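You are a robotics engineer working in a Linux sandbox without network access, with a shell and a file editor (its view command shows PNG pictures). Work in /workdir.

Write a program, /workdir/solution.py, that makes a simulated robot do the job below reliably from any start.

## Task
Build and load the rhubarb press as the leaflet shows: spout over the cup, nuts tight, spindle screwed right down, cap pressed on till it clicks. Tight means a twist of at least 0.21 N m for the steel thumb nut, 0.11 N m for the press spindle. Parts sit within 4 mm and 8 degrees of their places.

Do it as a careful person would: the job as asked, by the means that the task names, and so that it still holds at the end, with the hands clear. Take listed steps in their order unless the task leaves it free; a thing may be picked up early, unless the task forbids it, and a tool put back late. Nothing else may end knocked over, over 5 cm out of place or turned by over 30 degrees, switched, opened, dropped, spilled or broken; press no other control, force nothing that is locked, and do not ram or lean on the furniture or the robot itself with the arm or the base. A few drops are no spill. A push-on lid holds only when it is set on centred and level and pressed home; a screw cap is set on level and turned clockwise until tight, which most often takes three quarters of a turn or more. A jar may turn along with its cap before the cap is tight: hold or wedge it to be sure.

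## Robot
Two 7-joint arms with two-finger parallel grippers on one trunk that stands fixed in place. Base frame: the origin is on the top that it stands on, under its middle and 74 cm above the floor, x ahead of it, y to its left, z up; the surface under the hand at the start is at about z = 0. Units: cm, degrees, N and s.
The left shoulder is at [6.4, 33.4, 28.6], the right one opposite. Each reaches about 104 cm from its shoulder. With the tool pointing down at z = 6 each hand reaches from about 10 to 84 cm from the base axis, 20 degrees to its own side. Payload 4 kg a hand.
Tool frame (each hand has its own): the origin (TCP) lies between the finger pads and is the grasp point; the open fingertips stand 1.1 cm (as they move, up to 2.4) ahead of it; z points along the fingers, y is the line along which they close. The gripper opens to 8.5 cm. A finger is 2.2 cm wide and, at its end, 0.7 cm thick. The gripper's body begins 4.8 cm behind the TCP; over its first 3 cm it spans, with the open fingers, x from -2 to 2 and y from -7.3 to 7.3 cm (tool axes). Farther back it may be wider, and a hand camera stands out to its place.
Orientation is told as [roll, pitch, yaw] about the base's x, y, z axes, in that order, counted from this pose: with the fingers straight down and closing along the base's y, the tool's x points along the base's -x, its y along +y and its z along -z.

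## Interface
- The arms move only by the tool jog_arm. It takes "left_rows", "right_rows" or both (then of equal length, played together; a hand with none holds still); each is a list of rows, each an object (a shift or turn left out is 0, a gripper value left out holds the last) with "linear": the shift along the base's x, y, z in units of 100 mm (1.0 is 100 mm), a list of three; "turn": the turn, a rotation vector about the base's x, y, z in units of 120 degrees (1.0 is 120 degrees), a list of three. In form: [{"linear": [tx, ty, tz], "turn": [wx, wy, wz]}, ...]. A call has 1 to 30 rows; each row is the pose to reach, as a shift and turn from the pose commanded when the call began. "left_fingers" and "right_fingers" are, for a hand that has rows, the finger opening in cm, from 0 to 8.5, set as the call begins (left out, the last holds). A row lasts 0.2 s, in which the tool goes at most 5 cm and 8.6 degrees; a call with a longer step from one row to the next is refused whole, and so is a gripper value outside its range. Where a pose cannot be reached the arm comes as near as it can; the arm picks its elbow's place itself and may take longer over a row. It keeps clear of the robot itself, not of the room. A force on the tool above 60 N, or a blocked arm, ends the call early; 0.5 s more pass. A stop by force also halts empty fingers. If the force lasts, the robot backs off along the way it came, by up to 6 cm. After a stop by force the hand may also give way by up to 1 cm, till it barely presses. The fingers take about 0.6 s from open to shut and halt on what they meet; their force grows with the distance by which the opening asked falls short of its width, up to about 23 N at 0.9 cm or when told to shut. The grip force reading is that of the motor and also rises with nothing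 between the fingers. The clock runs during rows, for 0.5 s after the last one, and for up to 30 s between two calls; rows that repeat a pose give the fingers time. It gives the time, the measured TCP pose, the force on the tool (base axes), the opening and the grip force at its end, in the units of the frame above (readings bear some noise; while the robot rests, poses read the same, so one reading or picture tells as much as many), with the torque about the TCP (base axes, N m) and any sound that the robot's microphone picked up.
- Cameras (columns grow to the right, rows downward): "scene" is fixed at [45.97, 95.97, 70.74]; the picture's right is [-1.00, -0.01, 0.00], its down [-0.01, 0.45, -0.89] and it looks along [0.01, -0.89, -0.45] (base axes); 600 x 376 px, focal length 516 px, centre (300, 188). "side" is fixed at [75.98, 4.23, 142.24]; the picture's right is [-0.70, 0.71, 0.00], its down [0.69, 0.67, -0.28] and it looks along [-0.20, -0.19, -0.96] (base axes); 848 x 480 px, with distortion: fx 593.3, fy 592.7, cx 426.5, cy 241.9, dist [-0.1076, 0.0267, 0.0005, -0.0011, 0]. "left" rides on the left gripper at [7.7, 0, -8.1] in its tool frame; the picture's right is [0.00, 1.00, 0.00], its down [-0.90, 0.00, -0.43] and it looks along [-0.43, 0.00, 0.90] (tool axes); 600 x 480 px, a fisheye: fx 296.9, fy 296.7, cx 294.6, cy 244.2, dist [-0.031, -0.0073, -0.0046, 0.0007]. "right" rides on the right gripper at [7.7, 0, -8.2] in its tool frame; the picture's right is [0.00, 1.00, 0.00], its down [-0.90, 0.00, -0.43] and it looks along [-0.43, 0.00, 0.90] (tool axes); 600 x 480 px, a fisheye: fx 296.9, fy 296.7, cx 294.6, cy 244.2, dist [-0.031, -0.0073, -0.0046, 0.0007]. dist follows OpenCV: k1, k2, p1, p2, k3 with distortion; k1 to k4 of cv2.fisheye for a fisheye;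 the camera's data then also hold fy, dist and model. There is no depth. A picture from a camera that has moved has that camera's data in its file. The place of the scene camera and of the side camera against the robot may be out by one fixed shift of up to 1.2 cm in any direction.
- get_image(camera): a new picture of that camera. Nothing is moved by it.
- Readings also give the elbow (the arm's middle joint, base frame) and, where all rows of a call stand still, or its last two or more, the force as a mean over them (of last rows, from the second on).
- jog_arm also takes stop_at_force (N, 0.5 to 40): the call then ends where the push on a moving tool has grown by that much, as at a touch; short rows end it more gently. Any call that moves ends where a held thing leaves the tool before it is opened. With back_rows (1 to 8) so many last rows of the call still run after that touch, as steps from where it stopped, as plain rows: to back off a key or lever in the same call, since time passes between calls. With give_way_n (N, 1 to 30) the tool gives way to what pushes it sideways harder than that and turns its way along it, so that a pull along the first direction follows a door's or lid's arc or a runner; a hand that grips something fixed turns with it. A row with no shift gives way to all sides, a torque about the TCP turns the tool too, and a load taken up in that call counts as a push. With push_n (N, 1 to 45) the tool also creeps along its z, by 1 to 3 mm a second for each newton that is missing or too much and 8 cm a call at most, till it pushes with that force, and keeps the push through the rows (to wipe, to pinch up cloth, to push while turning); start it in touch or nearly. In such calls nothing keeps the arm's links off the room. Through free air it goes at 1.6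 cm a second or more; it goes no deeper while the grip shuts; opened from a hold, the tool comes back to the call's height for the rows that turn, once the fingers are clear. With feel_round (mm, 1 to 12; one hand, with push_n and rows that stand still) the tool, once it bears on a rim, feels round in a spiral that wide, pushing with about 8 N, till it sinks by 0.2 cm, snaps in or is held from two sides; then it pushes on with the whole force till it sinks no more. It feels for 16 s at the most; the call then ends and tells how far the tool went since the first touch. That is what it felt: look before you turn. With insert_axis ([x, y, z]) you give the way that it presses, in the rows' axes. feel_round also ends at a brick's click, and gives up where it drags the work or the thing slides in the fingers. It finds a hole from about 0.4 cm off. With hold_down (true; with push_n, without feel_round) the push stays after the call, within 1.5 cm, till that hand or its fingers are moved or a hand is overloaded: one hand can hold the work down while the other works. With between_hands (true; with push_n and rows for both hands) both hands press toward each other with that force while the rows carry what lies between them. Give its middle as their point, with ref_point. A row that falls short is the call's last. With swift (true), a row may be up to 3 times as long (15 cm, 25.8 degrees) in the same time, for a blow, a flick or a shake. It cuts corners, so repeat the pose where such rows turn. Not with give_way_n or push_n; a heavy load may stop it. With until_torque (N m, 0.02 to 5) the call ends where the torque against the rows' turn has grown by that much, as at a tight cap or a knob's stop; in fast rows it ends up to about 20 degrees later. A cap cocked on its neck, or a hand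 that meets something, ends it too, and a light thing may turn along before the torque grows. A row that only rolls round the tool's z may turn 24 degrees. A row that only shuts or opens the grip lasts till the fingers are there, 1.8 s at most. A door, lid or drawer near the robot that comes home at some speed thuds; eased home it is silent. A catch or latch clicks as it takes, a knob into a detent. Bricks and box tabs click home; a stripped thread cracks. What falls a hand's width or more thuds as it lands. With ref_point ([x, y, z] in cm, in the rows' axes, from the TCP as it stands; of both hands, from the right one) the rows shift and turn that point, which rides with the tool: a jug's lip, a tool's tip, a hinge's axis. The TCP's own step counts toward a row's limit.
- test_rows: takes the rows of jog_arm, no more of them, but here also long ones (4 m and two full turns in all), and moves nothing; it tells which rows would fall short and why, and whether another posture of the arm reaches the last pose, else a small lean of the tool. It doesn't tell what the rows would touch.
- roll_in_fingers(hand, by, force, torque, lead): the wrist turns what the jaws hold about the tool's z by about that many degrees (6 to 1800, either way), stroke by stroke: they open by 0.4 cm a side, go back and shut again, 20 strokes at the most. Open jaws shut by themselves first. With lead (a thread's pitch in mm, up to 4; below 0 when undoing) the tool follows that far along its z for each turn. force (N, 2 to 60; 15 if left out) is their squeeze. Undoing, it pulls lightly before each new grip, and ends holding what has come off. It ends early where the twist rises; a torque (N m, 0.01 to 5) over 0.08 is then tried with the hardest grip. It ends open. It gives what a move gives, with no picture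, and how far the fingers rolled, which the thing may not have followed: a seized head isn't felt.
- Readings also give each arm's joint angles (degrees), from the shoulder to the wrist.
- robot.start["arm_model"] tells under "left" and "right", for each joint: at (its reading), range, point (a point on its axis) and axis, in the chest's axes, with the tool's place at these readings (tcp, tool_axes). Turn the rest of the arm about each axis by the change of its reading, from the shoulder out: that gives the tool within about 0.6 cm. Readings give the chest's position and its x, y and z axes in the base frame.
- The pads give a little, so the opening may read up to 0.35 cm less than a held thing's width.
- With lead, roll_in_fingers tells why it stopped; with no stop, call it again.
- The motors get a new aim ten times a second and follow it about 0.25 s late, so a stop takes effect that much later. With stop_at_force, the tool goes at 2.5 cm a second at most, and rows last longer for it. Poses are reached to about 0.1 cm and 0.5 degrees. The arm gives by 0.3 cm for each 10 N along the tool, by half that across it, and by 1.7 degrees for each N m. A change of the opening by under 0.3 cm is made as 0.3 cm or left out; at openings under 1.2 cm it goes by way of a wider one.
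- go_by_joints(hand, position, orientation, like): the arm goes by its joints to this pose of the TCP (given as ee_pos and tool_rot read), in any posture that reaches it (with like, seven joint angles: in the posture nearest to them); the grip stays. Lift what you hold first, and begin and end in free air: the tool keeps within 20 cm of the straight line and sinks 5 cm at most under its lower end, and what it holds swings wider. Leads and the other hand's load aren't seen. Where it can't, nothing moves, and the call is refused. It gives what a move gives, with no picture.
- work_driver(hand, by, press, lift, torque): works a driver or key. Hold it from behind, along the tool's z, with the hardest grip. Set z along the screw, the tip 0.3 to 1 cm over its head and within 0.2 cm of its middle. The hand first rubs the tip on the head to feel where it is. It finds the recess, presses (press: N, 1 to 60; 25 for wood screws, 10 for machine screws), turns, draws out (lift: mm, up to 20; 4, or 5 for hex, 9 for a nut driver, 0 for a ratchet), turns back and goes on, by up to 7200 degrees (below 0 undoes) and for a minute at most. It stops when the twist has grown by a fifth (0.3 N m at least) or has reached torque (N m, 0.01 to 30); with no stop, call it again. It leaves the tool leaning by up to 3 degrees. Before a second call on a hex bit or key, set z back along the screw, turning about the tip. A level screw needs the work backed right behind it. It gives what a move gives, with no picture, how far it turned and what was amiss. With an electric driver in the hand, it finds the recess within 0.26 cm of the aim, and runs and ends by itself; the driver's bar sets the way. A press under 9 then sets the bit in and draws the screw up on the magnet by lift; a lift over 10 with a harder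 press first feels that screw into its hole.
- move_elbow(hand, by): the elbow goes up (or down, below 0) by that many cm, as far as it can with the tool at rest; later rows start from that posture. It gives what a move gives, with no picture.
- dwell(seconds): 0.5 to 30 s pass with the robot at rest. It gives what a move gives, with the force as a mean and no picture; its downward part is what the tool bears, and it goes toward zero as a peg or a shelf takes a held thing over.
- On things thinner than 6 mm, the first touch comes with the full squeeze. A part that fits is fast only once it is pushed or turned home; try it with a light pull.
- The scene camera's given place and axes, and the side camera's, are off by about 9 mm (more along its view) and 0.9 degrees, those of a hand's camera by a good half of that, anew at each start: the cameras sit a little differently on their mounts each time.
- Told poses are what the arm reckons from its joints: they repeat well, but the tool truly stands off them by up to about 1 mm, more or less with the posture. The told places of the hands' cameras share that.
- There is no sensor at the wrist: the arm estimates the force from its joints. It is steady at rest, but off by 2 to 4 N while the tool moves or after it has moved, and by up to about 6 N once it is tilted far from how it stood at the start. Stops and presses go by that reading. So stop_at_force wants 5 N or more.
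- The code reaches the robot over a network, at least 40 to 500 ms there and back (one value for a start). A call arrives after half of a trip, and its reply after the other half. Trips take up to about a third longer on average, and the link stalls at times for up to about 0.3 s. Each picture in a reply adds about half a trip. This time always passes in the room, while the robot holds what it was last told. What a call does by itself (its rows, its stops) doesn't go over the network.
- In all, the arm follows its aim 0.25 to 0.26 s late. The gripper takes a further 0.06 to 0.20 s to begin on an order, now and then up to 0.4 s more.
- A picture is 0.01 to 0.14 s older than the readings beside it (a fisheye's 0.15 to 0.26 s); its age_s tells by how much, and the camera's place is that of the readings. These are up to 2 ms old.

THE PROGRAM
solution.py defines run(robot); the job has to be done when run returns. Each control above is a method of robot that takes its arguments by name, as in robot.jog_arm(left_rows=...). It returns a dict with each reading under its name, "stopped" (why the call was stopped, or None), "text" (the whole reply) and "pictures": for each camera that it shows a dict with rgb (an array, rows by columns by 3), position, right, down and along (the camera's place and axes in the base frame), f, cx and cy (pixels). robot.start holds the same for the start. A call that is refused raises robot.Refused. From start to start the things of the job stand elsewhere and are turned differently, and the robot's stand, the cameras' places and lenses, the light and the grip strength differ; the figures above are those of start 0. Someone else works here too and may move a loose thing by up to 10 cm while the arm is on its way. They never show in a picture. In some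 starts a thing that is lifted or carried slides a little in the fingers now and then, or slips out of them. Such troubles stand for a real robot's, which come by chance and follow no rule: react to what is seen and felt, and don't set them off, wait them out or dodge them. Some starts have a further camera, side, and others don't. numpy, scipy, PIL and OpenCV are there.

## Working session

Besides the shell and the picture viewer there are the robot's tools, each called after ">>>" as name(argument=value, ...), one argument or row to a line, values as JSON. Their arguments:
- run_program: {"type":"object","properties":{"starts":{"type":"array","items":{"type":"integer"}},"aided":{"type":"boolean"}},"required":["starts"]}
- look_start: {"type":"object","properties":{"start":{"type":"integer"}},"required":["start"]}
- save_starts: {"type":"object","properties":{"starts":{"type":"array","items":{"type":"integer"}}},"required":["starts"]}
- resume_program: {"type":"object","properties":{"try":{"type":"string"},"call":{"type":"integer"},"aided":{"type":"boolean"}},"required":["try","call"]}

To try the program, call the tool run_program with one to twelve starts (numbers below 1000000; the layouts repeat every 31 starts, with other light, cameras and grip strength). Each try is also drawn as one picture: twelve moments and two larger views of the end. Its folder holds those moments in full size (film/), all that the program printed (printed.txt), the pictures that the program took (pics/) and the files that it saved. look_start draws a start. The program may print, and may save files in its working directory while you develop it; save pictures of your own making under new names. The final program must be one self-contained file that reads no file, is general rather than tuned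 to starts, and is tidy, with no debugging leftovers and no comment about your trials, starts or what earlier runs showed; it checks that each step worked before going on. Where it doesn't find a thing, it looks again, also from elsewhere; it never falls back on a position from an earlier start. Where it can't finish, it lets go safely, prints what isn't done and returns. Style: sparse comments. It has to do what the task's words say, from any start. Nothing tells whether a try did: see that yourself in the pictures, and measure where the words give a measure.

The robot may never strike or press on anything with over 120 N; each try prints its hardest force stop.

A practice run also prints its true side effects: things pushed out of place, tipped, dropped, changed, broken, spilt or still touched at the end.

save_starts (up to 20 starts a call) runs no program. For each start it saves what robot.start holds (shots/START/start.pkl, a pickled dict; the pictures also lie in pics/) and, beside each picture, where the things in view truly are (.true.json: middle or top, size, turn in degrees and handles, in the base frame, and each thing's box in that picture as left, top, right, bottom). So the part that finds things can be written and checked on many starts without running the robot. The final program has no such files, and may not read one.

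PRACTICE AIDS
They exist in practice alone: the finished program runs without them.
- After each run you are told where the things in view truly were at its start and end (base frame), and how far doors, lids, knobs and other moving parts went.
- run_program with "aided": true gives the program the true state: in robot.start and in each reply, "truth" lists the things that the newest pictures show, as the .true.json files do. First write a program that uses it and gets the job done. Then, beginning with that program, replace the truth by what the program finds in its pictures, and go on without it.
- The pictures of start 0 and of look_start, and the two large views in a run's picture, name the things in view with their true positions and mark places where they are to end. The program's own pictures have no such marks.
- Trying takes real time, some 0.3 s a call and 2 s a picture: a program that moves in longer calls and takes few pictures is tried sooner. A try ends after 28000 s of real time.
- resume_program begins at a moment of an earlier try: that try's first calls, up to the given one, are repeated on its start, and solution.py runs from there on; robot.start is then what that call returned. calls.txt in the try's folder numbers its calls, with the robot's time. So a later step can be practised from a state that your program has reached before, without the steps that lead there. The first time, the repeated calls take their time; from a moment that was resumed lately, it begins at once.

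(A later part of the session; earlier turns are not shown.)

```bash
cd /workdir; cat src/d_shapes.py src/g_world.py
```

```text
# ---------------------------------------------------------------- shapes

class Solid:
    """A box, or a tube along its own z where a bore is given."""

    def __init__(self, pose, half, bore=None):
        self.pose, self.back, self.half, self.bore = pose, inv(pose), np.array(half, float), bore

    def distance(self, points):
        x, y, z = self.back[:3, :3] @ points.T + self.back[:3, 3:]
        if self.bore is None:
            d = [np.abs(x) - self.half[0], np.abs(y) - self.half[1], np.abs(z) - self.half[2]]
        else:
            r = np.hypot(x, y)
            d = [np.maximum(r - self.half[0], self.bore - r) if self.bore else r - self.half[0], np.abs(z) - self.half[2]]
        return np.sqrt((np.maximum(d, 0) ** 2).sum(0)) + np.minimum(np.max(d, 0), 0)

    def hides(self, eye, points, grow):
        p = self.back[:3, :3] @ points.T + self.back[:3, 3:]
        d = apply(self.back, eye)[:, None] - p
        d[d == 0] = 1e-9
        half = self.half[:, None] + grow
        a, b = (-half - p) / d, (half - p) / d
        near, far = np.maximum(np.minimum(a, b).max(0), 0), np.minimum(np.maximum(a, b).min(0), 1)
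        crossed = near < far
        if self.bore is not None and crossed.any():
            p, d, near, far = p[:2, crossed], d[:2, crossed], near[crossed], far[crossed]
            closest = np.clip(-(p * d).sum(0) / (d * d).sum(0), near, far)
            r = [np.hypot(*(p + t * d)) for t in (closest, near, far)]
            crossed[crossed] = (r[0] < half[0]) & (np.maximum(r[1], r[2]) > self.bore - grow)
        return crossed

    def cloud(self):
        p = np.array(list(itertools.product(*(np.linspace(-h, h, 2 + int(1.6 * h)) for h in self.half))))
        if self.bore is not None:
            r = np.hypot(p[:, 0], p[:, 1]) + 1e-9
            p[:, :2] *= (np.clip(r, self.bore, self.half[0]) / r)[:, None]
        return apply(self.pose, p)


def tube(r, z0, z1, bore=0.0, x=0.0, y=0.0):
    return Solid(flat(x, y, (z0 + z1) / 2), (r, r, (z1 - z0) / 2), bore)


def box(hx, hy, z0, z1, x=0.0, y=0.0, yaw=0.0):
    return Solid(flat(x, y, (z0 + z1) / 2, yaw), (hx, hy, (z1 - z0) / 2))


def circle(r, z, x=0.0, span=(0, 360)):
    """Edge samples: rows of a point and the edge's direction there."""
    n = max(4, int((span[1] - span[0]) / 360 * min(16 + 16 * r, 72)))
    a = np.radians(span[0] + (np.arange(n) + 0.5) / n * (span[1] - span[0]))
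    return np.c_[x + r * np.cos(a), r * np.sin(a), np.full(n, z), -np.sin(a), np.cos(a), np.zeros(n)]


def segment(a, b, spacing=0.4):
    a, b = np.array(a, float), np.array(b, float)
    n = max(3, int(np.linalg.norm(b - a) / spacing))
    return np.c_[a + (np.arange(n)[:, None] + 1) / (n + 1) * (b - a), np.tile(unit(b - a), (n, 1))]


def rectangle(hx, hy, z, trim=0.0, spacing=0.4):
    return np.vstack([segment((trim - hx, s * hy, z), (hx - trim, s * hy, z), spacing) for s in (1, -1)]
                     + [segment((s * hx, trim - hy, z), (s * hx, hy - trim, z), spacing / 2) for s in (1, -1)])


def outline(points):
    points = np.array(points, float)
    return np.c_[points, unit(np.roll(points, -1, 0) - np.roll(points, 1, 0))]


class Shape:
    """Solids for clearance and hiding; edges, rods (x, y, r, z0, z1), fine edges and grooves for fitting to pictures."""

    def __init__(self, solids, edges=(), rods=(), fine=(), grooves=()):
        self.solids, self.rods, self.fine, self.grooves = solids, rods, fine, grooves
        self.edges = np.vstack([np.zeros((0, 6)), *edges])
        self.cloud = np.vstack([s.cloud() for s in solids])
        low, high = self.cloud.min(0), self.cloud.max(0)
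        self.middle, self.reach = (low + high) / 2, np.linalg.norm(high - low) / 2
        self.bounds = Solid(frame(self.middle), (high - low) / 2)

    def edges_from(self, eye):
        near, steepness = np.linalg.norm(eye) < 22, unit(eye)[2]
        lines = [self.edges, *(self.fine if near or steepness < 0.1 else ()), *(self.grooves if near and steepness > 0.4 else ())]
        for x, y, r, z0, z1 in self.rods:
            toward = math.atan2(eye[1] - y, eye[0] - x)
            spread = math.acos(min(1.0, r / max(math.hypot(eye[0] - x, eye[1] - y), 1e-6)))
            for a in (toward - spread, toward + spread):
                at = (x + r * math.cos(a), y + r * math.sin(a))
                lines.append(segment((*at, z0), (*at, z1), min(0.4, (z1 - z0) / 8)))
        return np.vstack(lines)

    def hides(self, eye, points, grow=-0.04):
        hidden = self.bounds.hides(eye, points, grow + 0.1)
        if hidden.any():
            near = points[hidden]
            hidden[hidden] = np.any([s.hides(eye, near, grow) for s in self.solids], 0)
        return hidden

    def distance(self, points):
        return np.min([s.distance(points) for s in self.solids], 0)


POST_X, CUP_Y = 8.3, -9.45
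PLATE_Z, BED_Z, FLOOR_Z, RIM_Z, SHOULDER_Z, BEAM_Z, STUD_Z = 0.9, 5.6, 6.0, 11.8, 15.85, 17.65, 18.4
LEAFLET_LEAN = frame(axes=rot("x", 63.0))


def base_shape():
    solids = [box(10, 5.25, 0, PLATE_Z, y=0.75), box(3.6, 4.25, 0, PLATE_Z, y=-8.75), tube(4.0, PLATE_Z, 4.6),
              tube(5.8, 4.6, BED_Z), box(9.9, 1.5, 3.8, BED_Z), tube(3.2, PLATE_Z, 1.4, 2.9, y=CUP_Y)]
    solids += [box(0.4, 0.6, 4.6, 6.5, 6.05 * math.cos(a), 6.05 * math.sin(a), math.degrees(a))
               for a in np.radians([45, 135, 225, 315])]
    edges = [segment((-3, -12.95, PLATE_Z), (3, -12.95, PLATE_Z)), circle(5.8, BED_Z, span=(55, 125)),
             circle(5.8, BED_Z, span=(235, 305))]
    rods = []
    for s in (1, -1):
        solids += [box(5.3, 2.5, 0, PLATE_Z, s * 4.8, -7.25, s * 53), tube(0.8, BED_Z, SHOULDER_Z, x=s * POST_X),
                   tube(0.4, SHOULDER_Z, STUD_Z, x=s * POST_X)]
        edges += [segment((s * 9.96, 5, PLATE_Z), (s * 9.96, -4, PLATE_Z)), segment((s * 2, 5.98, PLATE_Z), (s * 9, 5.98, PLATE_Z)),
                  segment((s * 9.96, -4.52, PLATE_Z), (s * 3.63, -12.93, PLATE_Z)),
                  circle(0.8, SHOULDER_Z, s * POST_X)[::2], circle(0.39, STUD_Z, s * POST_X)[::2]]
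        edges += [segment((s * 6, t * 1.5, BED_Z), (s * 9.6, t * 1.5, BED_Z), 0.6) for t in (1, -1)]
        rods += [(s * POST_X, 0, 0.8, 9.0, 15.5), (s * POST_X, 0, 0.39, 16.4, 18.3)]
    return Shape(solids, edges, rods)


class Pillow(Shape):
    """A bag: a rounded square with a seam, whose outline depends on where it is seen from."""

    def __init__(self, half=2.69, power=3.5, bend=0.52):
        a = np.radians(np.arange(0, 360, 6))
        r = half / (np.abs(np.cos(a)) ** power + np.abs(np.sin(a)) ** power) ** (1 / power)
        self.seam, self.bend = outline(np.c_[r * np.cos(a), r * np.sin(a), np.full(len(a), 0.9)]), bend
        super().__init__([tube(2.62, 0.6, 1.2), box(2.1, 2.1, 0.6, 1.2), tube(2.0, 0, 1.8)])

    def edges_from(self, eye):
        out = np.cross(self.seam[:, 3:], UP)
        core = self.seam[:, :3] - self.bend * out
        facing = ((eye - core) * out).sum(1)
        core[:, 2] = np.where(facing > self.bend, self.bend, 1.8 - self.bend)
        above = eye[2] - core[:, 2]
        a = np.arctan2(above, facing) - np.arccos(self.bend / np.hypot(above, facing))
        rim = np.c_[core + self.bend * (np.cos(a)[:, None] * out + np.sin(a)[:, None] * UP), self.seam[:, 3:]]
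        return np.vstack([rim, self.seam[(facing > 0.25 * above) & (above < 22)]])


def basket_shape():
    edges = []
    for a in np.arange(16) * 22.5:
        top = np.vstack([segment((r, -0.62, 5.8), (r, 0.62, 5.8)) for r in (3.7, 4.27)]
                        + [segment((3.7, y, 5.8), (4.27, y, 5.8))[1:2] for y in (-0.62, 0.62)])
        edges.append((top.reshape(-1, 3) @ rot("z", a).T).reshape(-1, 6))
    return Shape([tube(4.25, 0, 5.8, 3.72), tube(4.4, 0.5, 5.2, 4.0)], edges)


def leaflet_shape():
    board = rectangle(21, 14.85, 0, spacing=2.0) + [0, 14.85, 0, 0, 0, 0]
    return Shape([Solid(LEAFLET_LEAN @ flat(0, 14.85, -0.2), (21, 14.85, 0.2)), box(21, 6, 0, 12, y=13.3)],
                 [(board.reshape(-1, 3) @ LEAFLET_LEAN[:3, :3].T).reshape(-1, 6)])


SHAPES = {
    "base": base_shape(),
    "cup": Shape([tube(2.68, 0.1, 3.6, 2.4), tube(2.6, 0, 0.4)], [circle(2.7, 3.6), circle(2.39, 3.6)],
                 [(0, 0, 2.7, 0.5, 3.3)], [circle(2.66, 0.1)]),
    "strainer": Shape([tube(2.85, 1.85, 2.65, 2.55), tube(2.6, 1.8, 1.9, 2.05), tube(2.05, 1.3, 1.8), tube(1.75, 0.6, 1.3), tube(1.45, 0, 0.6)],
                      [circle(2.86, 2.65), circle(2.54, 2.65), circle(2.0, 1.82)], fine=[circle(2.86, 1.87), circle(1.45, 0)]),
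    "pan": Shape([tube(5.5, 0, 2.2, 5.25), tube(5.5, 0, 0.25), box(0.95, 1.4, 0, 1.4, y=-6.8)],
                 [circle(5.5, 2.2, span=(-78, 258)), circle(5.2, 2.2, span=(-78, 258)),
                  *(segment((x, -5.5, 2.2), (x, -8.2, 1.1), 0.25) for x in (-0.95, -0.66, 0.66, 0.95))], fine=[circle(5.5, 0.03)]),
    "basket": basket_shape(),
    "bag": Pillow(),
    "disc": Shape([tube(2.88, 0, 0.8), tube(2.75, 0, 0.9)], [circle(2.86, 0.86)], fine=[circle(2.88, 0.05)],
                  grooves=[circle(r + side, 0.9) for r in (0.59, 1.39, 2.22) for side in (-0.11, 0.11)]),
    "plate": Shape([tube(3.55, 0, 1.0), tube(1.4, 1.0, 2.8)], [circle(3.55, 1.0), circle(1.39, 2.8)],
                   [(0, 0, 1.4, 1.2, 2.7)], [circle(3.55, 0.03)]),
    "beam": Shape([box(9.9, 1.7, 0, 1.8)], [rectangle(9.9, 1.7, 1.8, spacing=0.7)],
                  fine=[circle(0.65, 1.8), circle(0.51, 1.8, POST_X), circle(0.51, 1.8, -POST_X)]),
    "nut": Shape([tube(1.45, 0.5, 1.55), tube(0.87, 0, 1.6)], [circle(1.47, 1.54), circle(0.42, 1.6)],
                 [(0, 0, 1.47, 0.5, 1.6)], [circle(1.47, 0.52), circle(0.87, 0), circle(0.42, 0)]),
    "spindle": Shape([tube(0.58, 0.15, 4.1), tube(0.47, 0, 0.15), tube(1.46, 4.1, 5.5), box(0.48, 0.48, 5.5, 6.8), tube(0.3, 6.8, 7.55)],
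                     [circle(1.47, 4.12), circle(1.47, 5.48), circle(0.48, 0)],
                     [(0, 0, 0.57, 0.2, 4.0), (0, 0, 1.48, 4.1, 5.5), (0, 0, 0.3, 6.8, 7.55)], [circle(0.3, 7.55), circle(0.185, 7.7)]),
    "collar": Shape([tube(1.46, 4.1, 5.5), box(0.48, 0.48, 5.5, 6.8)], [circle(1.52, 4.1), circle(1.52, 5.5)], [(0, 0, 1.52, 4.1, 5.5)]),
    "square": Shape([tube(1.5, 4.1, 5.5), box(0.48, 0.48, 5.5, 6.8), tube(0.3, 6.8, 7.7)],
                    [circle(1.48, 5.48)[::2], rectangle(0.48, 0.48, 6.75, spacing=0.15), rectangle(0.48, 0.48, 5.5, spacing=0.1),
                     *(segment((x, y, 5.5), (x, y, 6.8), 0.15) for x in (-0.48, 0.48) for y in (-0.48, 0.48))]),
    "handle": Shape([box(5.2, 1.08, 0, 1.3)], [rectangle(5.2, 1.09, 1.3, 0.45, 0.55), rectangle(0.52, 0.52, 1.3, spacing=0.2)]),
    "cap": Shape([tube(1.08, 0, 1.4), tube(0.4, 0, 1.75)], [circle(1.09, 1.4), circle(1.09, 0.05)], [(0, 0, 1.1, 0.1, 1.3)]),
    "holder": Shape([box(2.2, 2.2, 0, 4.5)], [rectangle(2.2, 2.2, 4.5, spacing=0.3), circle(0.68, 4.5)]),
    "leaflet": leaflet_shape(),
}


# The tilts at which a fallen thing comes to rest.
TILTS = {"cup": (0, 90, 180), "strainer": (0, 53, 180), "disc": (0, 90, 180), "plate": (0, 140, 180),
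         "nut": (0, 90, 180), "cap": (0, 90, 180), "spindle": (77.4, 94)}


def resting(kind, tilt):
    """Pose of a thing that lies on the bench at a tilt, its middle over the origin."""
    R, shape = rot("y", tilt), SHAPES[kind]
    low = min(s.pose[2, 3] * R[2, 2] - np.abs(R[2]) @ s.half for s in shape.solids)
    return frame([-R[0, 2] * shape.middle[2], 0, -low], R)


def on_its_side(pose):
    return 30 < lean_of(pose) < 150


def tip_lead(gap):
    """How far the fingertips stand ahead of the TCP."""
    return 2.4 - 5.715 + math.sqrt(5.715 ** 2 - (gap / 2 - 0.6) ** 2)


@functools.lru_cache(maxsize=64)
def finger_shape(gap):
    tip, y = tip_lead(gap), gap / 2
    solids, edges = [box(2, 7.5, -9, -5.2)], []
    for s in (1, -1):
        link = frame((0, s * (y + 0.67), tip - 4.4), rot("x", -s * math.degrees(math.asin((y - 0.6) / 5.715))))
        solids += [Solid(link @ flat(0, 0, -2.5), (1.9, 0.65, 2.7)), box(1.3, 2.5, -8, tip - 3.95, y=s * (y + 2.5))]
        solids += [box(1.1, 0.31, tip - 3.8, tip - 0.3, y=s * (y + 0.31)), box(0.75, 0.31, tip - 3.8, tip, y=s * (y + 0.31)),
                   box(0.75, 0.32, tip - 3.8, tip - 0.65, y=s * (y + 0.93))]
        edges += [segment((1.1, s * (y + dy), tip - 3.7), (1.1, s * (y + dy), tip - 0.5), 0.25) for dy in (0.07, 0.58)]
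        edges += [segment((1.1, s * (y + 0.12), tip - 3.8), (1.1, s * (y + 0.53), tip - 3.8), 0.08),
                  segment((-0.7, s * y, tip), (0.7, s * y, tip), 0.15)]
    return Shape(solids, edges)


def hand_balls(gap):
    """Gripper and hand camera as rows of x, y, z and radius, in the tool frame."""
    tip, y = tip_lead(gap), gap / 2
    balls = [(0, 0, -6.6, 1.9), (0, 0, -11, 3.9), (8.1, 0, -8.9, 2.2), (5.3, 0, -10.8, 1.2)]
    balls += [(0, 0, -z, 4.8) for z in (15, 19, 23, 27)]
    for s in (1, -1):
        balls += [(x, s * (y + 0.33), tip - dz, 0.33) for x in (-0.75, 0, 0.75) for dz in (0.36, 1.1, 2.0, 3.0)]
        balls += [(x, s * (y + 0.9), tip - dz, 0.38) for x in (-0.4, 0.4) for dz in (1.05, 2.0, 3.0)]
        elbow, hip = np.array([y + 2.35, tip - 5.0]), np.array([6.15 + 0.06 * gap, -6.5 - 0.27 * gap])
        balls += [(x, s * (y + 0.8), tip - 4.3, 0.75) for x in (-1.2, 0, 1.2)]
        for t in np.linspace(0, 1, 4):
            link = elbow + t * (hip - elbow)
            balls += [(x, s * link[0], link[1], 0.85) for x in (-0.8, 0.8)]
        balls += [(0, s * 2.4, -7.5, 2.1), (-4.2, s * 1.1, -8.5, 1.6), (6.0, s * 2.8, -15.2, 2.3)]
    return np.array(balls)


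# ---------------------------------------------------------------- the room and paths through it

TALLEST, GRAIN = 27.0, 0.75


def kind_of(name):
    return name.rstrip("0123456789")


def depth_within(sides, points):
    """How far points lie within a convex outline, given as rows of a normal and an offset."""
    return -(points[..., :2] @ sides[:, :2].T + sides[:, 2]).max(-1)


class World:
    """Where things are, and how much room there is among them."""

    def __init__(self):
        self.poses = {}
        self.fixtures = [Shape([tube(4.8, 0, 6), box(8.5, 3.8, 4, 14, x=-2.5), box(5, 2.3, 12, 100, x=-3)])]
        self.parked, self.built = {}, []
        self.gaps, self.corner = None, None
        self.walls = self.edges = np.array([[0, 0, -1e3]])
        self.free = np.zeros((0, 4))

    def put(self, name, pose):
        """Notes where a thing is; what is built on the base goes along with it."""
        for rider in self.built if name == "base" else ():
            self.poses[rider] = pose @ inv(self.poses["base"]) @ self.poses[rider]
        self.poses[name] = pose

    def clutter(self, points):
        """Distance to whatever is not part of the job."""
        if self.gaps is None:
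            return points[..., 2] - TALLEST
        x, y, z = np.moveaxis((points - self.corner) / GRAIN, -1, 0)
        return ndimage.map_coordinates(self.gaps, [y, x, z], order=1, mode="nearest")

    def things(self, skip=(), also=()):
        return [(SHAPES[kind_of(name)], pose) for name, pose in [*self.poses.items(), *also] if name not in skip]

    def clearance(self, points, radii, skip=(), sunk=0.0, most=4.0):
        """Least distance to anything, for each row of balls."""
        room = np.minimum(points[..., 2] + sunk, most + radii)
        room = np.minimum(room, self.clutter(points))
        room = np.minimum(room, depth_within(self.walls, points))
        for shape, pose in self.things(skip) + [(shape, np.eye(4)) for shape in [*self.fixtures, *self.parked.values()]]:
            near = np.linalg.norm(points - apply(pose, shape.middle), axis=-1) < shape.reach + most + radii
            if near.any():
                local = apply(inv(pose), points[near])
                room[near] = np.minimum(room[near], shape.distance(local))
        return (room - radii).min(-1)

    def hidden(self, view, points, skip=(), grow=0.08):
        """Which points the fingers or other things hide from a view."""
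        eye, hidden = view.pose[:3, 3], np.zeros(len(points), bool)
        rays = unit(points - eye)
        fingers = [] if view.tool is None else [(finger_shape(view.gap), view.tool)]
        for shape, pose in self.things(skip, view.load.items()) + fingers:
            toward = apply(pose, shape.middle) - eye
            near = toward @ toward - (rays @ toward) ** 2 < (shape.reach + 2 * grow) ** 2
            if near.any():
                back = inv(pose)
                hidden[near] |= shape.hides(apply(back, eye), apply(back, points[near] - 3 * grow * rays[near]), grow)
        return hidden


def carry(poses, points):
    return np.einsum("nij,mj->nmi", poses[:, :3, :3], points) + poses[:, None, :3, 3]


def link_clearance(arm, world, q, balls):
    """Room between the arm's links and the things or its own hand."""
    tools, joints, _ = arm.chain(q)
    t = np.linspace(0, 1, 7)[None, :, None]
    upper, fore = (joints[:, i:i + 1] + t * (joints[:, i + 2:i + 3] - joints[:, i:i + 1]) for i in (1, 3))
    links = np.hstack([upper[:, 3:], fore])
    bulky = balls[balls[:, 3] > 0.8]
    own = np.linalg.norm(carry(tools, bulky[:, :3])[:, :, None] - upper[:, None, :5], axis=-1) - bulky[:, 3:] - 5.0
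    return np.minimum(world.clearance(links, np.full(links.shape[1], 5.0)), own.min((1, 2)))


def posture_clearance(arm, world, q, balls):
    return np.minimum(world.clearance(carry(arm.chain(q)[0], balls[:, :3]), balls[:, 3]), link_clearance(arm, world, q, balls))


def plan_path(arm, world, balls, start, goal, margin=2.0):
    """Clear ways from one posture to another, as lists of postures, the cheapest first."""
    room, known = functools.partial(posture_clearance, arm, world, balls=balls), {}

    def clear(a, b):
        key = (a.tobytes(), b.tobytes())
        if key not in known:
            ends = arm.chain([a, b])[0]
            n = 3 + int(np.abs(a - b).max() / 6 + np.linalg.norm(ends[0, :3, 3] - ends[1, :3, 3]) / 1.5)
            r = room(np.linspace(a, b, n))
            wanted = np.full(n, margin)
            for end, posture in ((0, start), (-1, goal)):
                if (a, b)[end] is posture:
                    wanted = np.minimum(wanted, r[end] - 0.1 + 0.4 * np.abs(np.linspace(0, 1, n) + end) * margin)
            known[key] = bool((r >= wanted).all())
        return known[key]

    def above(q):
        T = arm.chain(q)[0][0]
        w = T[:3, 3] - arm.wrist * T[:3, 2] - arm.shoulder
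        inward = unit([w[0], w[1], 0]) * np.clip((50 - math.hypot(w[0], w[1])) / 30, -0.7, 0.7)
        lifts = [(dz, pull) for dz in (3, 7, 12, 18, 26) for pull in (0, 1)]
        goals = np.array([shifted(T, dz * (UP + pull * inward)) for dz, pull in lifts])
        found, ok = arm.refine(np.tile(q, (len(goals), 1)), goals, np.array([1, 1, 0, 1, 1, 1, 1.0]), 15)
        ok &= (arm.slack(found) > 0.3) & (np.abs(found - q).max(1) < 70)
        return [(0, q)] + [(dz + pull, f) for (dz, pull), f, good in zip(lifts, found, ok) if good]

    ends = []
    for (_, a), (_, b) in sorted(itertools.product(above(start), above(goal)), key=lambda ab: ab[0][0] + ab[1][0]):
        if (a is start or clear(start, a)) and (b is goal or clear(b, goal)):
            ends.append((a, b))
            if clear(a, b):
                yield [q for q in (a, b) if q is not start and q is not goal] + [goal]
    random = np.random.default_rng(0)
    for a, b in ends[::max(len(ends) // 12, 1)]:
        detours = a + random.random((40, 1)) * (b - a) + random.normal(size=(40, 7)) * [15, 10, 5, 15, 5, 15, 60]
        for via in detours[(room(detours) > margin) & (arm.slack(detours) > 0.5)][:12]:
            if clear(a, via) and clear(via, b):
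                yield [q for q in (a, via, b) if q is not start and q is not goal] + [goal]


def map_walls(world, bench, shoulders):
    """Walls may rise wherever the bench ends, but not where the leaflet's reader would stand."""
    inside = [bench[:, :2], *(ring(20, 0)[:, :2] + shoulder[:2] for shoulder in shoulders)]
    for name, pose in world.poses.items():
        if name == "leaflet":
            front = pose[:2, 1] * np.sign(pose[:2, 1] @ (world.poses["base"] - pose)[:2, 3])
            inside.append(bench[:, :2] + 35 * front)
        else:
            inside.append(ring(12, 0)[:, :2] + pose[:2, 3])
    corners = cv2.approxPolyDP(cv2.convexHull(np.float32(np.vstack(inside))), 1.5, True)
    world.walls, world.edges = ConvexHull(corners[:, 0]).equations, ConvexHull(bench[:, :2]).equations


def map_clutter(world, views, shoulders):
    """Bounds the height of whatever else stands about, and notes where the bench is bare."""
    chart = Chart(world, views, world.poses["base"][:2, 3], 72, GRAIN)
    top = chart.bench()[1]
    map_walls(world, chart.cells[top], shoulders)

    def sees_bench(points):
        seen, bare = np.zeros((2, len(points)), bool)
        for view in views:
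            pixels = view.project(points)
            shown = view.inside(pixels) & ~world.hidden(view, points, grow=0.5)
            seen |= shown
            bare |= shown & (likeness(view.sample(pixels, view.tones), "bench") > 0.5)
        return seen, bare

    seen, bare = np.zeros((2, *top.shape), bool)
    seen[top], bare[top] = sees_bench(chart.cells[top])
    known = np.zeros(top.shape, np.uint8)
    for name, pose in world.poses.items():
        cv2.fillConvexPoly(known, np.int32(np.round((footprint(name, pose) - chart.cells[0, 0, :2]) / chart.step)), 1)
    known = ndimage.binary_dilation(known, iterations=2)
    for shape in world.fixtures:
        known |= shape.distance(chart.cells.reshape(-1, 3) + 5 * UP).reshape(top.shape) < 4
    other = ndimage.binary_opening(ndimage.binary_erosion(top, iterations=2) & seen & ~bare & ~known, np.ones((2, 2)))
    heights = np.interp(ndimage.distance_transform_edt(~top) * chart.step, [8, 9, 30, 31], [0, 6, 6, TALLEST])
    for z in np.arange(0.5, TALLEST, 1.5):
        heights[other] = z + 1.5
        if other.any():
            other[other] = ~sees_bench(chart.cells[other] + UP * (z + 1.5))[1]
    levels = np.arange(0, 36, chart.step)
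    world.gaps = np.float32(ndimage.distance_transform_edt(heights[..., None] <= levels) * chart.step - 0.6)
    world.corner = chart.cells[0, 0]
    room = ndimage.distance_transform_edt(top & (heights == 0) & (bare | known)) * chart.step
    world.free = np.dstack([chart.cells, room])[::4, ::4].reshape(-1, 4)
```

```bash
cd /workdir; cat src/h_hand.py src/i_plan.py
```

```text
# ---------------------------------------------------------------- one arm at work

class Trouble(Exception):
    """A step did not go as it should."""


class Hand:
    """One arm with its gripper, its camera and what it holds."""

    def __init__(self, robot, side, world, readings):
        self.robot, self.side, self.world, self.reply = robot, side, world, readings
        self.arm = Arm(robot.start, side)
        self.aim = self.pose
        self.camera = inv(self.pose) @ View(robot.start["pictures"][side]).told
        self.mount, self.calibrated = np.eye(4), False
        self.load, self.hold, self.seat, self.held, self.lifted_to, self.chances = None, None, None, None, None, 0
        self.sounds = ""
        world.fixtures.append(Shape([tube(5.0, 0, 33, 0.0, *self.arm.shoulder[:2])]))

    def reading(self, name):
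        return np.array(self.reply[f"{self.side}_{name}"])

    pose = property(lambda self: reading_frame(self.reply, self.side))
    joints = property(lambda self: self.reading("joint angles"))
    gap = property(lambda self: float(self.reading("finger_gap")))
    force = property(lambda self: self.reading("contact_force"))

    def order(self, control, **arguments):
        self.reply.update(getattr(self.robot, control)(**arguments))
        self.sounds += "".join(line for line in self.reply["text"].splitlines() if line.startswith("heard"))
        if self.load is not None and not self.holding():
            self.aim = self.pose
            raise Trouble(f"the {self.load} slipped out of the fingers")
        return self.reply["stopped"]

    def holding(self):
        return self.load is not None and self.gap > self.held - min(0.6 * self.held, 0.7)

    def jog(self, poses, fingers=None, **options):
        rows = [{"linear": list((T[:3, 3] - self.aim[:3, 3]) / 10), "turn": list(turn_between(self.aim, T) / 120)} for T in poses]
        if fingers is not None:
            options[self.side + "_fingers"] = float(np.clip(fingers, 0, 8.5))
        stopped = self.order("jog_arm", **{self.side + "_rows": rows}, **options)
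        strayed = np.linalg.norm(self.pose[:3, 3] - poses[-1][:3, 3]) > 0.5
        self.aim = self.pose if stopped or strayed or "push_n" in options or "give_way_n" in options else poses[-1]
        return stopped

    def slide(self, goal, step=2.5, **options):
        """Goes straight to a pose; tells why it stopped short, if it did."""
        start = self.aim
        n = max(1, math.ceil(max(np.linalg.norm(goal[:3, 3] - start[:3, 3]) / step, np.linalg.norm(turn_between(start, goal)) / 6)))
        poses = [between(start, goal, (i + 1) / n) for i in range(n)]
        for first in range(0, n, 30):
            stopped = self.jog(poses[first:first + 30], **options)
            if stopped:
                return stopped
        return None

    def fingers(self, gap):
        self.jog([self.aim] * 3, gap)

    def press(self, force, **options):
        """Pushes straight down."""
        return self.jog([self.aim] * 5, push_n=force, insert_axis=[0, 0, -1], **options)

    def turn_about(self, point, degrees, force):
        """Turns anticlockwise about the upright through a point, pushing down the while."""
        n = math.ceil(abs(degrees) / 6)
        rows = [{"turn": [0, 0, degrees * (i + 1) / n / 120]} for i in range(n)]
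        self.order("jog_arm", **{self.side + "_rows": rows}, ref_point=[*(point - self.aim[:3, 3])[:2], 0], push_n=force, insert_axis=[0, 0, -1])
        self.aim = self.pose

    def swing(self, q, goal=None):
        """Goes by the joints to a posture, in pieces that keep the tool near their chords; a piece that is refused is halved."""
        way = np.linspace(self.joints, q, 25)
        poses = self.arm.chain(way)[0]
        if goal is not None:
            poses[-1] = goal
        done, farthest = 0, 24
        while done < 24:
            for end in range(farthest, done, -1):
                p = poses[done:end + 1, :3, 3]
                bow = np.linalg.norm(p - np.linspace(p[0], p[-1], len(p)), axis=1).max()
                if bow < 14 and p[:, 2].min() > min(p[0, 2], p[-1, 2]) - 3:
                    break
            angles = Rotation.from_matrix(poses[end, :3, :3] @ DOWN).as_euler("xyz", degrees=True)
            try:
                stopped = self.order("go_by_joints", hand=self.side, position=list(poses[end, :3, 3]), orientation=list(angles), like=list(way[end]))
            except self.robot.Refused:
                if end - done < 3:
                    raise
                farthest = (done + end) // 2
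                continue
            self.aim, done, farthest = self.pose if stopped else poses[end], end, 24
            if stopped:
                raise Trouble("stopped on the way: " + stopped)

    def balls(self, gap=None):
        balls = hand_balls(self.gap if gap is None else gap)
        if self.load is None:
            return balls
        cloud = apply(self.seat, SHAPES[kind_of(self.load)].cloud)
        return np.vstack([balls, np.c_[cloud, np.zeros(len(cloud))]])

    def travel(self, q, goal=None):
        """Takes a clear way to a posture; tells whether there was one."""
        for refusals in range(3):
            path = next(itertools.islice(plan_path(self.arm, self.world, self.balls(), self.joints, q), refusals * 3, None), None)
            if path is None:
                break
            with contextlib.suppress(self.robot.Refused):
                for via in path:
                    self.swing(via, goal if via is q else None)
                return True
        return False

    def reachable(self, ways, gap, most=12):
        """Those of some (cost, posture, ...) that a clear way leads to; like postures are tried only once."""
        tried = []
        for way in ways:
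            if len(tried) < most and all(np.abs(way[1] - q).max() > 8 for q in tried):
                tried.append(way[1])
                if next(plan_path(self.arm, self.world, self.balls(gap), self.joints, way[1]), None):
                    yield way

    def shift(self, goal):
        """A short move that ends more exactly than a jog does."""
        q, reached = (v[0] for v in self.arm.refine([self.joints], goal[None]))
        with contextlib.suppress(self.robot.Refused):
            if reached and self.arm.slack(q) > 0.2 and np.abs(q - self.joints).max() < 20:
                return self.swing(q, goal)
        self.slide(goal)

    def postures(self, poses, balls, give=0.0):
        """A posture for each pose, and what it costs; the cost is infinite where there is none."""
        q, cost = np.zeros((len(poses), 7)), np.full(len(poses), np.inf)
        for swivel in (0, 30, -30, 60, -60):
            left = np.flatnonzero(np.isinf(cost))
            if len(left):
                q[left], slack = self.arm.solve(poses[left], swivel)
                good = (slack > 0.6 - give / 2) & (link_clearance(self.arm, self.world, q[left], balls) > 1.2 - give)
                cost[left[good]] = abs(swivel) / 2 + 20 * np.maximum(1.2 - slack[good], 0)
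        return q, cost

    def visit(self, poses, costs=0.0, roll=0):
        """Goes to the handiest of these poses that it can; gives its index, or None."""
        poses, balls = np.array(poses), self.balls()
        q, cost = self.postures(poses, balls)
        cost += costs + 0.2 * np.abs(q - self.joints).max(1) + self.arm.cramped(q, roll)
        cost[self.world.clearance(carry(poses, balls[:, :3]), balls[:, 3]) < 1.5] = np.inf
        for i in np.argsort(cost)[:5]:
            if np.isfinite(cost[i]) and self.travel(q[i], poses[i]):
                return i
        return None

    def looking(self, at, yaw, pitch, distance):
        T = tool_frame((0, 0, 0), yaw, pitch)
        eye = T @ self.camera @ self.mount
        return shifted(T, at - distance * eye[:3, 2] - eye[:3, 3])

    def look(self):
        """A picture, taken once the arm has come to rest."""
        self.order("dwell", seconds=0.5)
        picture = self.robot.get_image(camera=self.side)["pictures"][self.side]
        return View(picture, self.mount, self.pose, round(self.gap, 2), {self.load: self.pose @ self.seat} if self.load else {})

    def park(self):
        """Folds the arm up over its own shoulder."""
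        self.slide(raised(self.aim, np.clip(44 - self.aim[2, 3], 0, 10)))
        q, balls = self.joints, self.balls()
        folded = np.array([[q[0] + swing, -8, 0, 40, 0, 110, q[6]] for swing in (0, 25, -25, 50, -50, 75, -75)])
        if not any(self.travel(posture) for posture in folded[posture_clearance(self.arm, self.world, folded, balls) > 2]):
            raise Trouble(f"the {self.side} arm finds no way to fold up")
        joints = [*self.arm.chain(self.joints)[1][0, 1::2], self.pose[:3, 3]]
        points = np.vstack([np.linspace(a, b, 5) for a, b in zip(joints, joints[1:])])
        self.world.parked[self.side] = Shape([Solid(frame(p), (6, 6, 6), 0.0) for p in points])


# ---------------------------------------------------------------- choosing grips

ROUND, QUARTERS = range(0, 360, 15), range(0, 360, 90)
PITCHES = (0, 10, -10, 20, -20, 32, -32, 45, -45, 58)
HOVER = 7.0


class Hold:
    """A way to hold a thing: the grip's height and radius from its axis, the least height of the
    fingertips, the width there and the opening to come in with; turns leave the thing the same."""

    def __init__(self, height, lowest, width, wide, turns=ROUND, radius=0.0):
        self.height, self.lowest, self.width, self.wide, self.turns, self.radius = height, lowest, width, wide, turns, radius
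        self.parting = min(width + 0.9, 8.5)


HOLDS = {
    "cup": Hold(2.3, 1.0, 5.4, 7.2),
    "strainer": Hold(2.25, 1.2, 5.7, 7.4),
    "pan": Hold(1.4, 0.5, 0.3, 2.4, [0], radius=5.35),
    "basket": Hold(5.2, 4.0, 0.65, 2.4, np.arange(16) * 22.5, radius=4.02),
    "bag": Hold(0.95, 0.15, 5.4, 7.4, QUARTERS),
    "disc": Hold(0.55, 0.1, 5.8, 7.4),
    "plate": Hold(2.0, 1.25, 2.8, 4.4),
    "beam": Hold(1.0, 0.15, 3.4, 5.0, [0, 180]),
    "nut": Hold(1.05, 0.15, 2.85, 4.5),
    "spindle": Hold(4.8, 4.3, 3.0, 4.5),
    "handle": Hold(0.7, 0.12, 2.2, 3.8, [0, 180]),
    "cap": Hold(0.9, 0.25, 2.2, 3.8),
}

# A lying spindle whose collar is hemmed in can be moved by its square, by its thread or end to end; an upturned plate by its rim.
SPARE_HOLDS = {
    "spindle": [Hold(6.8, 0.5, 0.96, 2.3), Hold(2.4, 0.12, 1.2, 2.4), Hold(0.8, 0.12, 1.2, 2.4), Hold(3.85, 0.1, 7.7, 8.5)],
    "plate": [Hold(0.5, 0.1, 7.1, 8.5)],
}


def holds_for(name, pose):
    return [HOLDS[kind_of(name)], *(SPARE_HOLDS.get(name, ()) if lean_of(pose) > 30 else ())]


def lying_grips(hold):
    """Tool poses in the lying spindle's frame, and what they cost; the camera is best placed behind the pin."""
    if hold.width > 7:
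        return [(tool_frame((0, 0, hold.height), 0, -90) @ flat(0, 0, 0.35 - tip_lead(hold.width), roll), 50) for roll in (90, -90)]
    grips, height, spare = [], apply(LYING, UP * hold.height)[2], hold is not HOLDS["spindle"]
    for yaw, sign in ((0, -1), (180, 1)):
        for pitch in range(66 if spare else 24, 106, 6):
            depth = min(deepest(height - hold.lowest, pitch - lean_of(LYING)), 0.8) if spare else 0.8
            if depth > 0.25:
                tool = tool_frame((0, 0, hold.height), yaw, sign * pitch) @ flat(0, 0, depth - tip_lead(hold.width))
                grips.append((tool, 0.8 * abs(pitch - 42) + 25 * (yaw == 0)))
    return grips


def righting_grips(hold, tilt, goal):
    """Tool poses in a round thing's frame that reach it both at its tilt and at another, and what they cost."""
    grips, wall = [], UP * np.linspace(hold.height - 0.45, hold.height + 0.45, 10)[:, None]
    for lean, yaw, aside, depth in itertools.product(range(-180, 181, 10), (0, 180), (-0.6, 0, 0.6), (0.3, 0.6, 0.9)):
        slant = max(abs(lean + tilt), abs(lean + goal))
        tool = frame(UP * hold.height, rot("y", lean)) @ tool_frame((0, 0, 0), yaw) @ flat(aside, 0, depth - tip_lead(hold.width))
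        x, _, z = apply(inv(tool), wall).T
        covered = np.mean((np.abs(x) < 0.9) & (z < tip_lead(hold.width) - 0.15))
        if slant < 76 and covered > 0.55:
            grips.append((tool, 0.5 * slant + 60 * (1 - covered) + 5 * abs(aside) - 10 * depth))
    return grips


def deepest(room, pitch):
    """How far the fingertips may reach past a grip that has so much room under it."""
    return (room - 0.8 * abs(math.sin(math.radians(pitch)))) / math.cos(math.radians(pitch))


def standing_grips(kind, hold, plumb):
    """Tool poses in a thing's frame, and what they cost."""
    grips = []
    for pitch in PITCHES:
        depth = min(deepest(hold.height - hold.lowest, pitch), 0.42 if kind == "bag" else 1.6)  # a bag let go from a deep grip tumbles
        if depth > 0.1 and abs(pitch) <= plumb:
            for around in range(-135, 136, 15) if kind == "pan" else [90] if kind == "basket" else [0]:
                for yaw in (0, 180) if hold.radius else [0]:
                    tool = tool_frame((0, hold.radius, hold.height), yaw, pitch) @ flat(0, 0, depth - tip_lead(hold.width))
                    grips.append((flat(0, 0, 0, around) @ tool, 0.8 * abs(pitch)))
    return grips


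def rate_grips(hand, name, poses, grips, rise, gaps, give=0.0):
    """For each pose of a thing and each grip: the posture with the hand raised over it, and a cost; give eases the margins."""
    world, kind = hand.world, kind_of(name)
    tools = (poses[:, None] @ grips[None]).reshape(-1, 4, 4)
    balls = np.vstack([hand_balls(gap) for gap in gaps])
    body = balls[balls[:, 3] > 0.5]
    own = np.array([(SHAPES[kind].distance(apply(grip, body[:, :3])) - body[:, 3]).min() for grip in grips])
    points = carry(tools, balls[:, :3])
    room = np.where(((points[..., 2] - balls[:, 3]).min(1) > -give) & np.tile(own > 0.2 - 2 * give, len(poses)), 2.0, -1.0)
    for dz in np.linspace(0, rise, 3 + int(rise / 1.6)):
        left = room > 0.1 - give
        room[left] = np.minimum(room[left], world.clearance(points[left] + UP * dz, balls[:, 3], [name], sunk=9, most=2))
    q, cost = np.zeros((len(tools), 7)), np.full(len(tools), np.inf)
    left = np.flatnonzero(room > 0.1 - give)
    if len(left):
        low, price = hand.postures(tools[left], balls, give)
        lifted = tools[left]
        lifted[:, 2, 3] += rise
        q[left], reached = hand.arm.refine(low, lifted)
        reached &= (hand.arm.slack(q[left]) > 0.4 - give / 2) & (q[left, 5] * low[:, 5] > 0)
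        cost[left] = np.where(reached, price + 60 * np.maximum(1 - room[left], 0) ** 2, np.inf)
    return q.reshape(len(poses), len(grips), 7), cost.reshape(len(poses), len(grips))


def turned(pose, turns):
    return np.array([pose @ flat(0, 0, 0, turn) for turn in turns])
```

```bash
cd /workdir; cat src/j_eye.py
```

```text
# ---------------------------------------------------------------- looking about

class Scout:
    """Moves a hand's camera about and keeps the world up to date."""

    def __init__(self, robot):
        self.robot, self.world = robot, World()
        readings = dict(robot.start)
        self.hands = [Hand(robot, side, self.world, readings) for side in ("left", "right")]
        self.hand = self.main = None
        self.astray, self.doubts = {}, collections.Counter()

    def use(self, hand):
        if hand is not self.hand:
            for other in self.hands:
                if other is not hand and other.side not in self.world.parked:
                    other.park()
            self.world.parked.pop(hand.side, None)
            self.hand = hand

    def look_at(self, place, earlier=(), distance=43.0, pitches=(25, 10, -8)):
        """A list with one view from above a place, turned well away from the earlier ones, or with none."""
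        hand = self.hand
        for choice in (pitches, (42, 58)):
            ways = [(yaw, pitch, distance + more) for yaw in ROUND for pitch in choice for more in (0, 6)
                    if all(abs(wrap(yaw - heading(-view.tool[:3, 0]))) >= 80 for view in earlier)]
            costs = np.array([16 * choice.index(pitch) + 3 * (far - distance) for _, pitch, far in ways])
            if ways and hand.visit([hand.looking(place, *way) for way in ways], costs) is not None:
                return [hand.look()]
        return []

    def look_round(self, place, count, *how):
        views = []
        for _ in range(count):
            views += self.look_at(place, views, *how)
        return views

    def roll_round(self):
        """Views of the base from close above, between which only the wrist rolls."""
        hand, views = self.hand, []
        above = self.world.poses["base"][:3, 3] + 24 * UP
        if hand.visit([tool_frame(above, yaw) for yaw in ROUND]) is not None:
            q = hand.joints
            for roll in np.array([120, 0, -120]) * math.copysign(1, q[6]):
                if hand.travel(np.r_[q[:6], roll]):
                    views.append(hand.look())
        return views

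    def calibrate(self, views, rolled=()):
        """Calibrates the camera in use; tells whether the views showed the base."""
        hand, views = self.hand, [*views, *rolled]
        hand.mount, base = calibrate(self.world, views, hand.camera, hand.mount, rolled)
        note("calibrated", len(views), np.r_[hand.mount[:3, 3], Rotation.from_matrix(hand.mount[:3, :3]).as_rotvec()], base is not None and base[:3, 3])
        hand.calibrated = True
        for view in views:
            view.pose = view.told @ hand.mount
        if base is not None:
            self.world.put("base", base)
        return base is not None

    def find_base(self):
        """Finds the base, and calibrates the nearer arm's camera on it; gives the views taken."""
        world, start = self.world, self.robot.start
        views = [View(picture, tool=reading_frame(start, name) if name in ("left", "right") else None, gap=8.5)
                 for name, picture in start["pictures"].items()]
        places = red_places(world, views)[:3] + [np.array([x, y, 0.0]) for y in (-40, 40, 0) for x in (45, 70)]
        for _ in range(10):
            place = places.pop(0) if places else None
            if place is None:
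                break
            self.use(min(self.hands, key=lambda hand: np.linalg.norm(hand.arm.shoulder - place)))
            world.poses.clear()
            views = self.look_at(place)
            found = Chart(world, views, place, 30, 0.4).search("base") if views else []
            if found and found[0][0] > 0.25:
                world.poses["base"] = found[0][1]
                for _ in range(2):
                    views += self.look_at(found[0][1][:3, 3], views)
                if len(views) > 1 and self.calibrate(views):
                    return views
                places.insert(0, found[0][1][:3, 3])
        raise Trouble("the press base is not to be found")

    def take_stock(self, views):
        """Finds all that the views show; gives points spread over the bench."""
        world = self.world
        for view in views:
            view.pose = view.told @ self.hand.mount
        world.poses = {"base": world.poses["base"]}
        chart = Chart(world, views, world.poses["base"][:2, 3], 62, 0.3)
        top = chart.bench()[1]
        for name in NAMES:
            pose = find(world, chart, name, ndimage.binary_dilation(top, iterations=10))
            if pose is not None:
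                world.poses[name] = pose
        chart.layers.clear()
        map_clutter(world, views, [hand.arm.shoulder for hand in self.hands])
        for hand in self.hands:
            hand.arm.low[1] = -40
        return chart.cells[::20, ::20][ndimage.binary_erosion(top, iterations=30)[::20, ::20]]

    def survey(self):
        """Finds every part, looking more closely wherever one is, or may be, far from all views."""
        world = self.world
        views = self.find_base()
        self.main = self.hand
        bench, tried = self.take_stock(views), [world.poses["base"][:3, 3]]
        self.calibrate(views, self.roll_round())
        for _ in range(5):
            missing = [name for name in NAMES if name not in world.poses and name not in ("leaflet", "holder")]
            wanted = np.array([pose[:3, 3] for name, pose in world.poses.items() if name != "leaflet"]) * [1, 1, 0]
            wanted = wanted[distances(wanted, tried).min(1) > 19]
            if missing and not len(wanted):
                wanted = bench[(distances(bench, tried).min(1) > 17) & ~world.hidden(views[0], bench)]
            note("survey", len(views), "missing", missing, "wanted", len(wanted))
            if not len(wanted):
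                break
            for _ in range(3):
                if len(wanted):
                    near = distances(wanted, wanted) < 17
                    group = near[np.argmax(near.sum(1) - 0.1 * distances(wanted, tried[:1])[:, 0])]
                    tried.append(wanted[group].mean(0))
                    views += self.look_at(tried[-1], (), 41)
                    wanted = wanted[~group]
            bench = self.take_stock(views)

    def check(self, name, views, least):
        """Whether a loose thing still stands where it was; None where the views can't tell."""
        pose, fit = fit_resting(self.world, name, self.world.poses[name], views, (8, 5, 3, 2, 1.5))
        if max(sight.share for sight in fit.sights) < 0.3:
            return None
        note("check", name, fit.support, pose[:2, 3] - self.world.poses[name][:2, 3])
        if name == "cap" and hole_shows(reversed_cap(pose), views) > hole_shows(pose, views) + 15:
            return False
        there = bool(fit.support > max(least - 0.08 * self.doubts[name], 0.2))
        if there:
            self.world.put(name, pose)
        return there

    def look_closely(self, name, place):
        """Whether a part lies at a place; notes how."""
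        world = self.world
        world.poses[name] = flat(*place[:2])
        views = self.look_round(np.r_[place[:2], 1.0], 3, 20, (-8, 5, 25))
        del world.poses[name]
        pose = likeliest_rest(world, name, place, views) if views else None
        if pose is not None:
            world.poses[name] = pose
        return name in world.poses

    def search(self, name, last, views=()):
        """Looks for a thing in ever wider circles round its last known pose, and at last all over the bench."""
        world, views, tried, guess = self.world, list(views), [], None
        near, middle = middle_of(name, last), world.poses["base"][:3, 3]
        skip = [name, *world.built] if name == "base" else [name]
        for place, count, distance, half in ((near, 0, 0, 12), (near, 1, 32, 16), (near, 2, 36, 24), (near, 3, 46, 45), (middle, 3, 52, 60)):
            if place is middle and self.hand.load is None:
                self.use(self.main)
            views += self.look_round(place * [1, 1, 0], count, distance)
            if not views:
                continue
            chart = Chart(world, views, place, half, 0.25, skip)
            pose = find(world, chart, name)
            note("search", name, len(views), pose is not None and middle_of(name, pose)[:2] - near[:2])
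            if pose is not None and (kind_of(name) not in HOLDS or name == "spindle" and not on_its_side(pose)):
                return world.put(name, pose)
            guess = pose if guess is None else guess
            for spot in [*([] if pose is None else [middle_of(name, pose)]), *(chart.blots(name) if kind_of(name) in HOLDS else [])]:
                if all(np.linalg.norm((spot - other)[:2]) > 1.5 for other in tried):
                    tried.append(spot)
                    if self.look_closely(name, spot):
                        return
        if guess is None:
            raise Trouble(f"the {name} is not to be found")
        world.put(name, guess)
```

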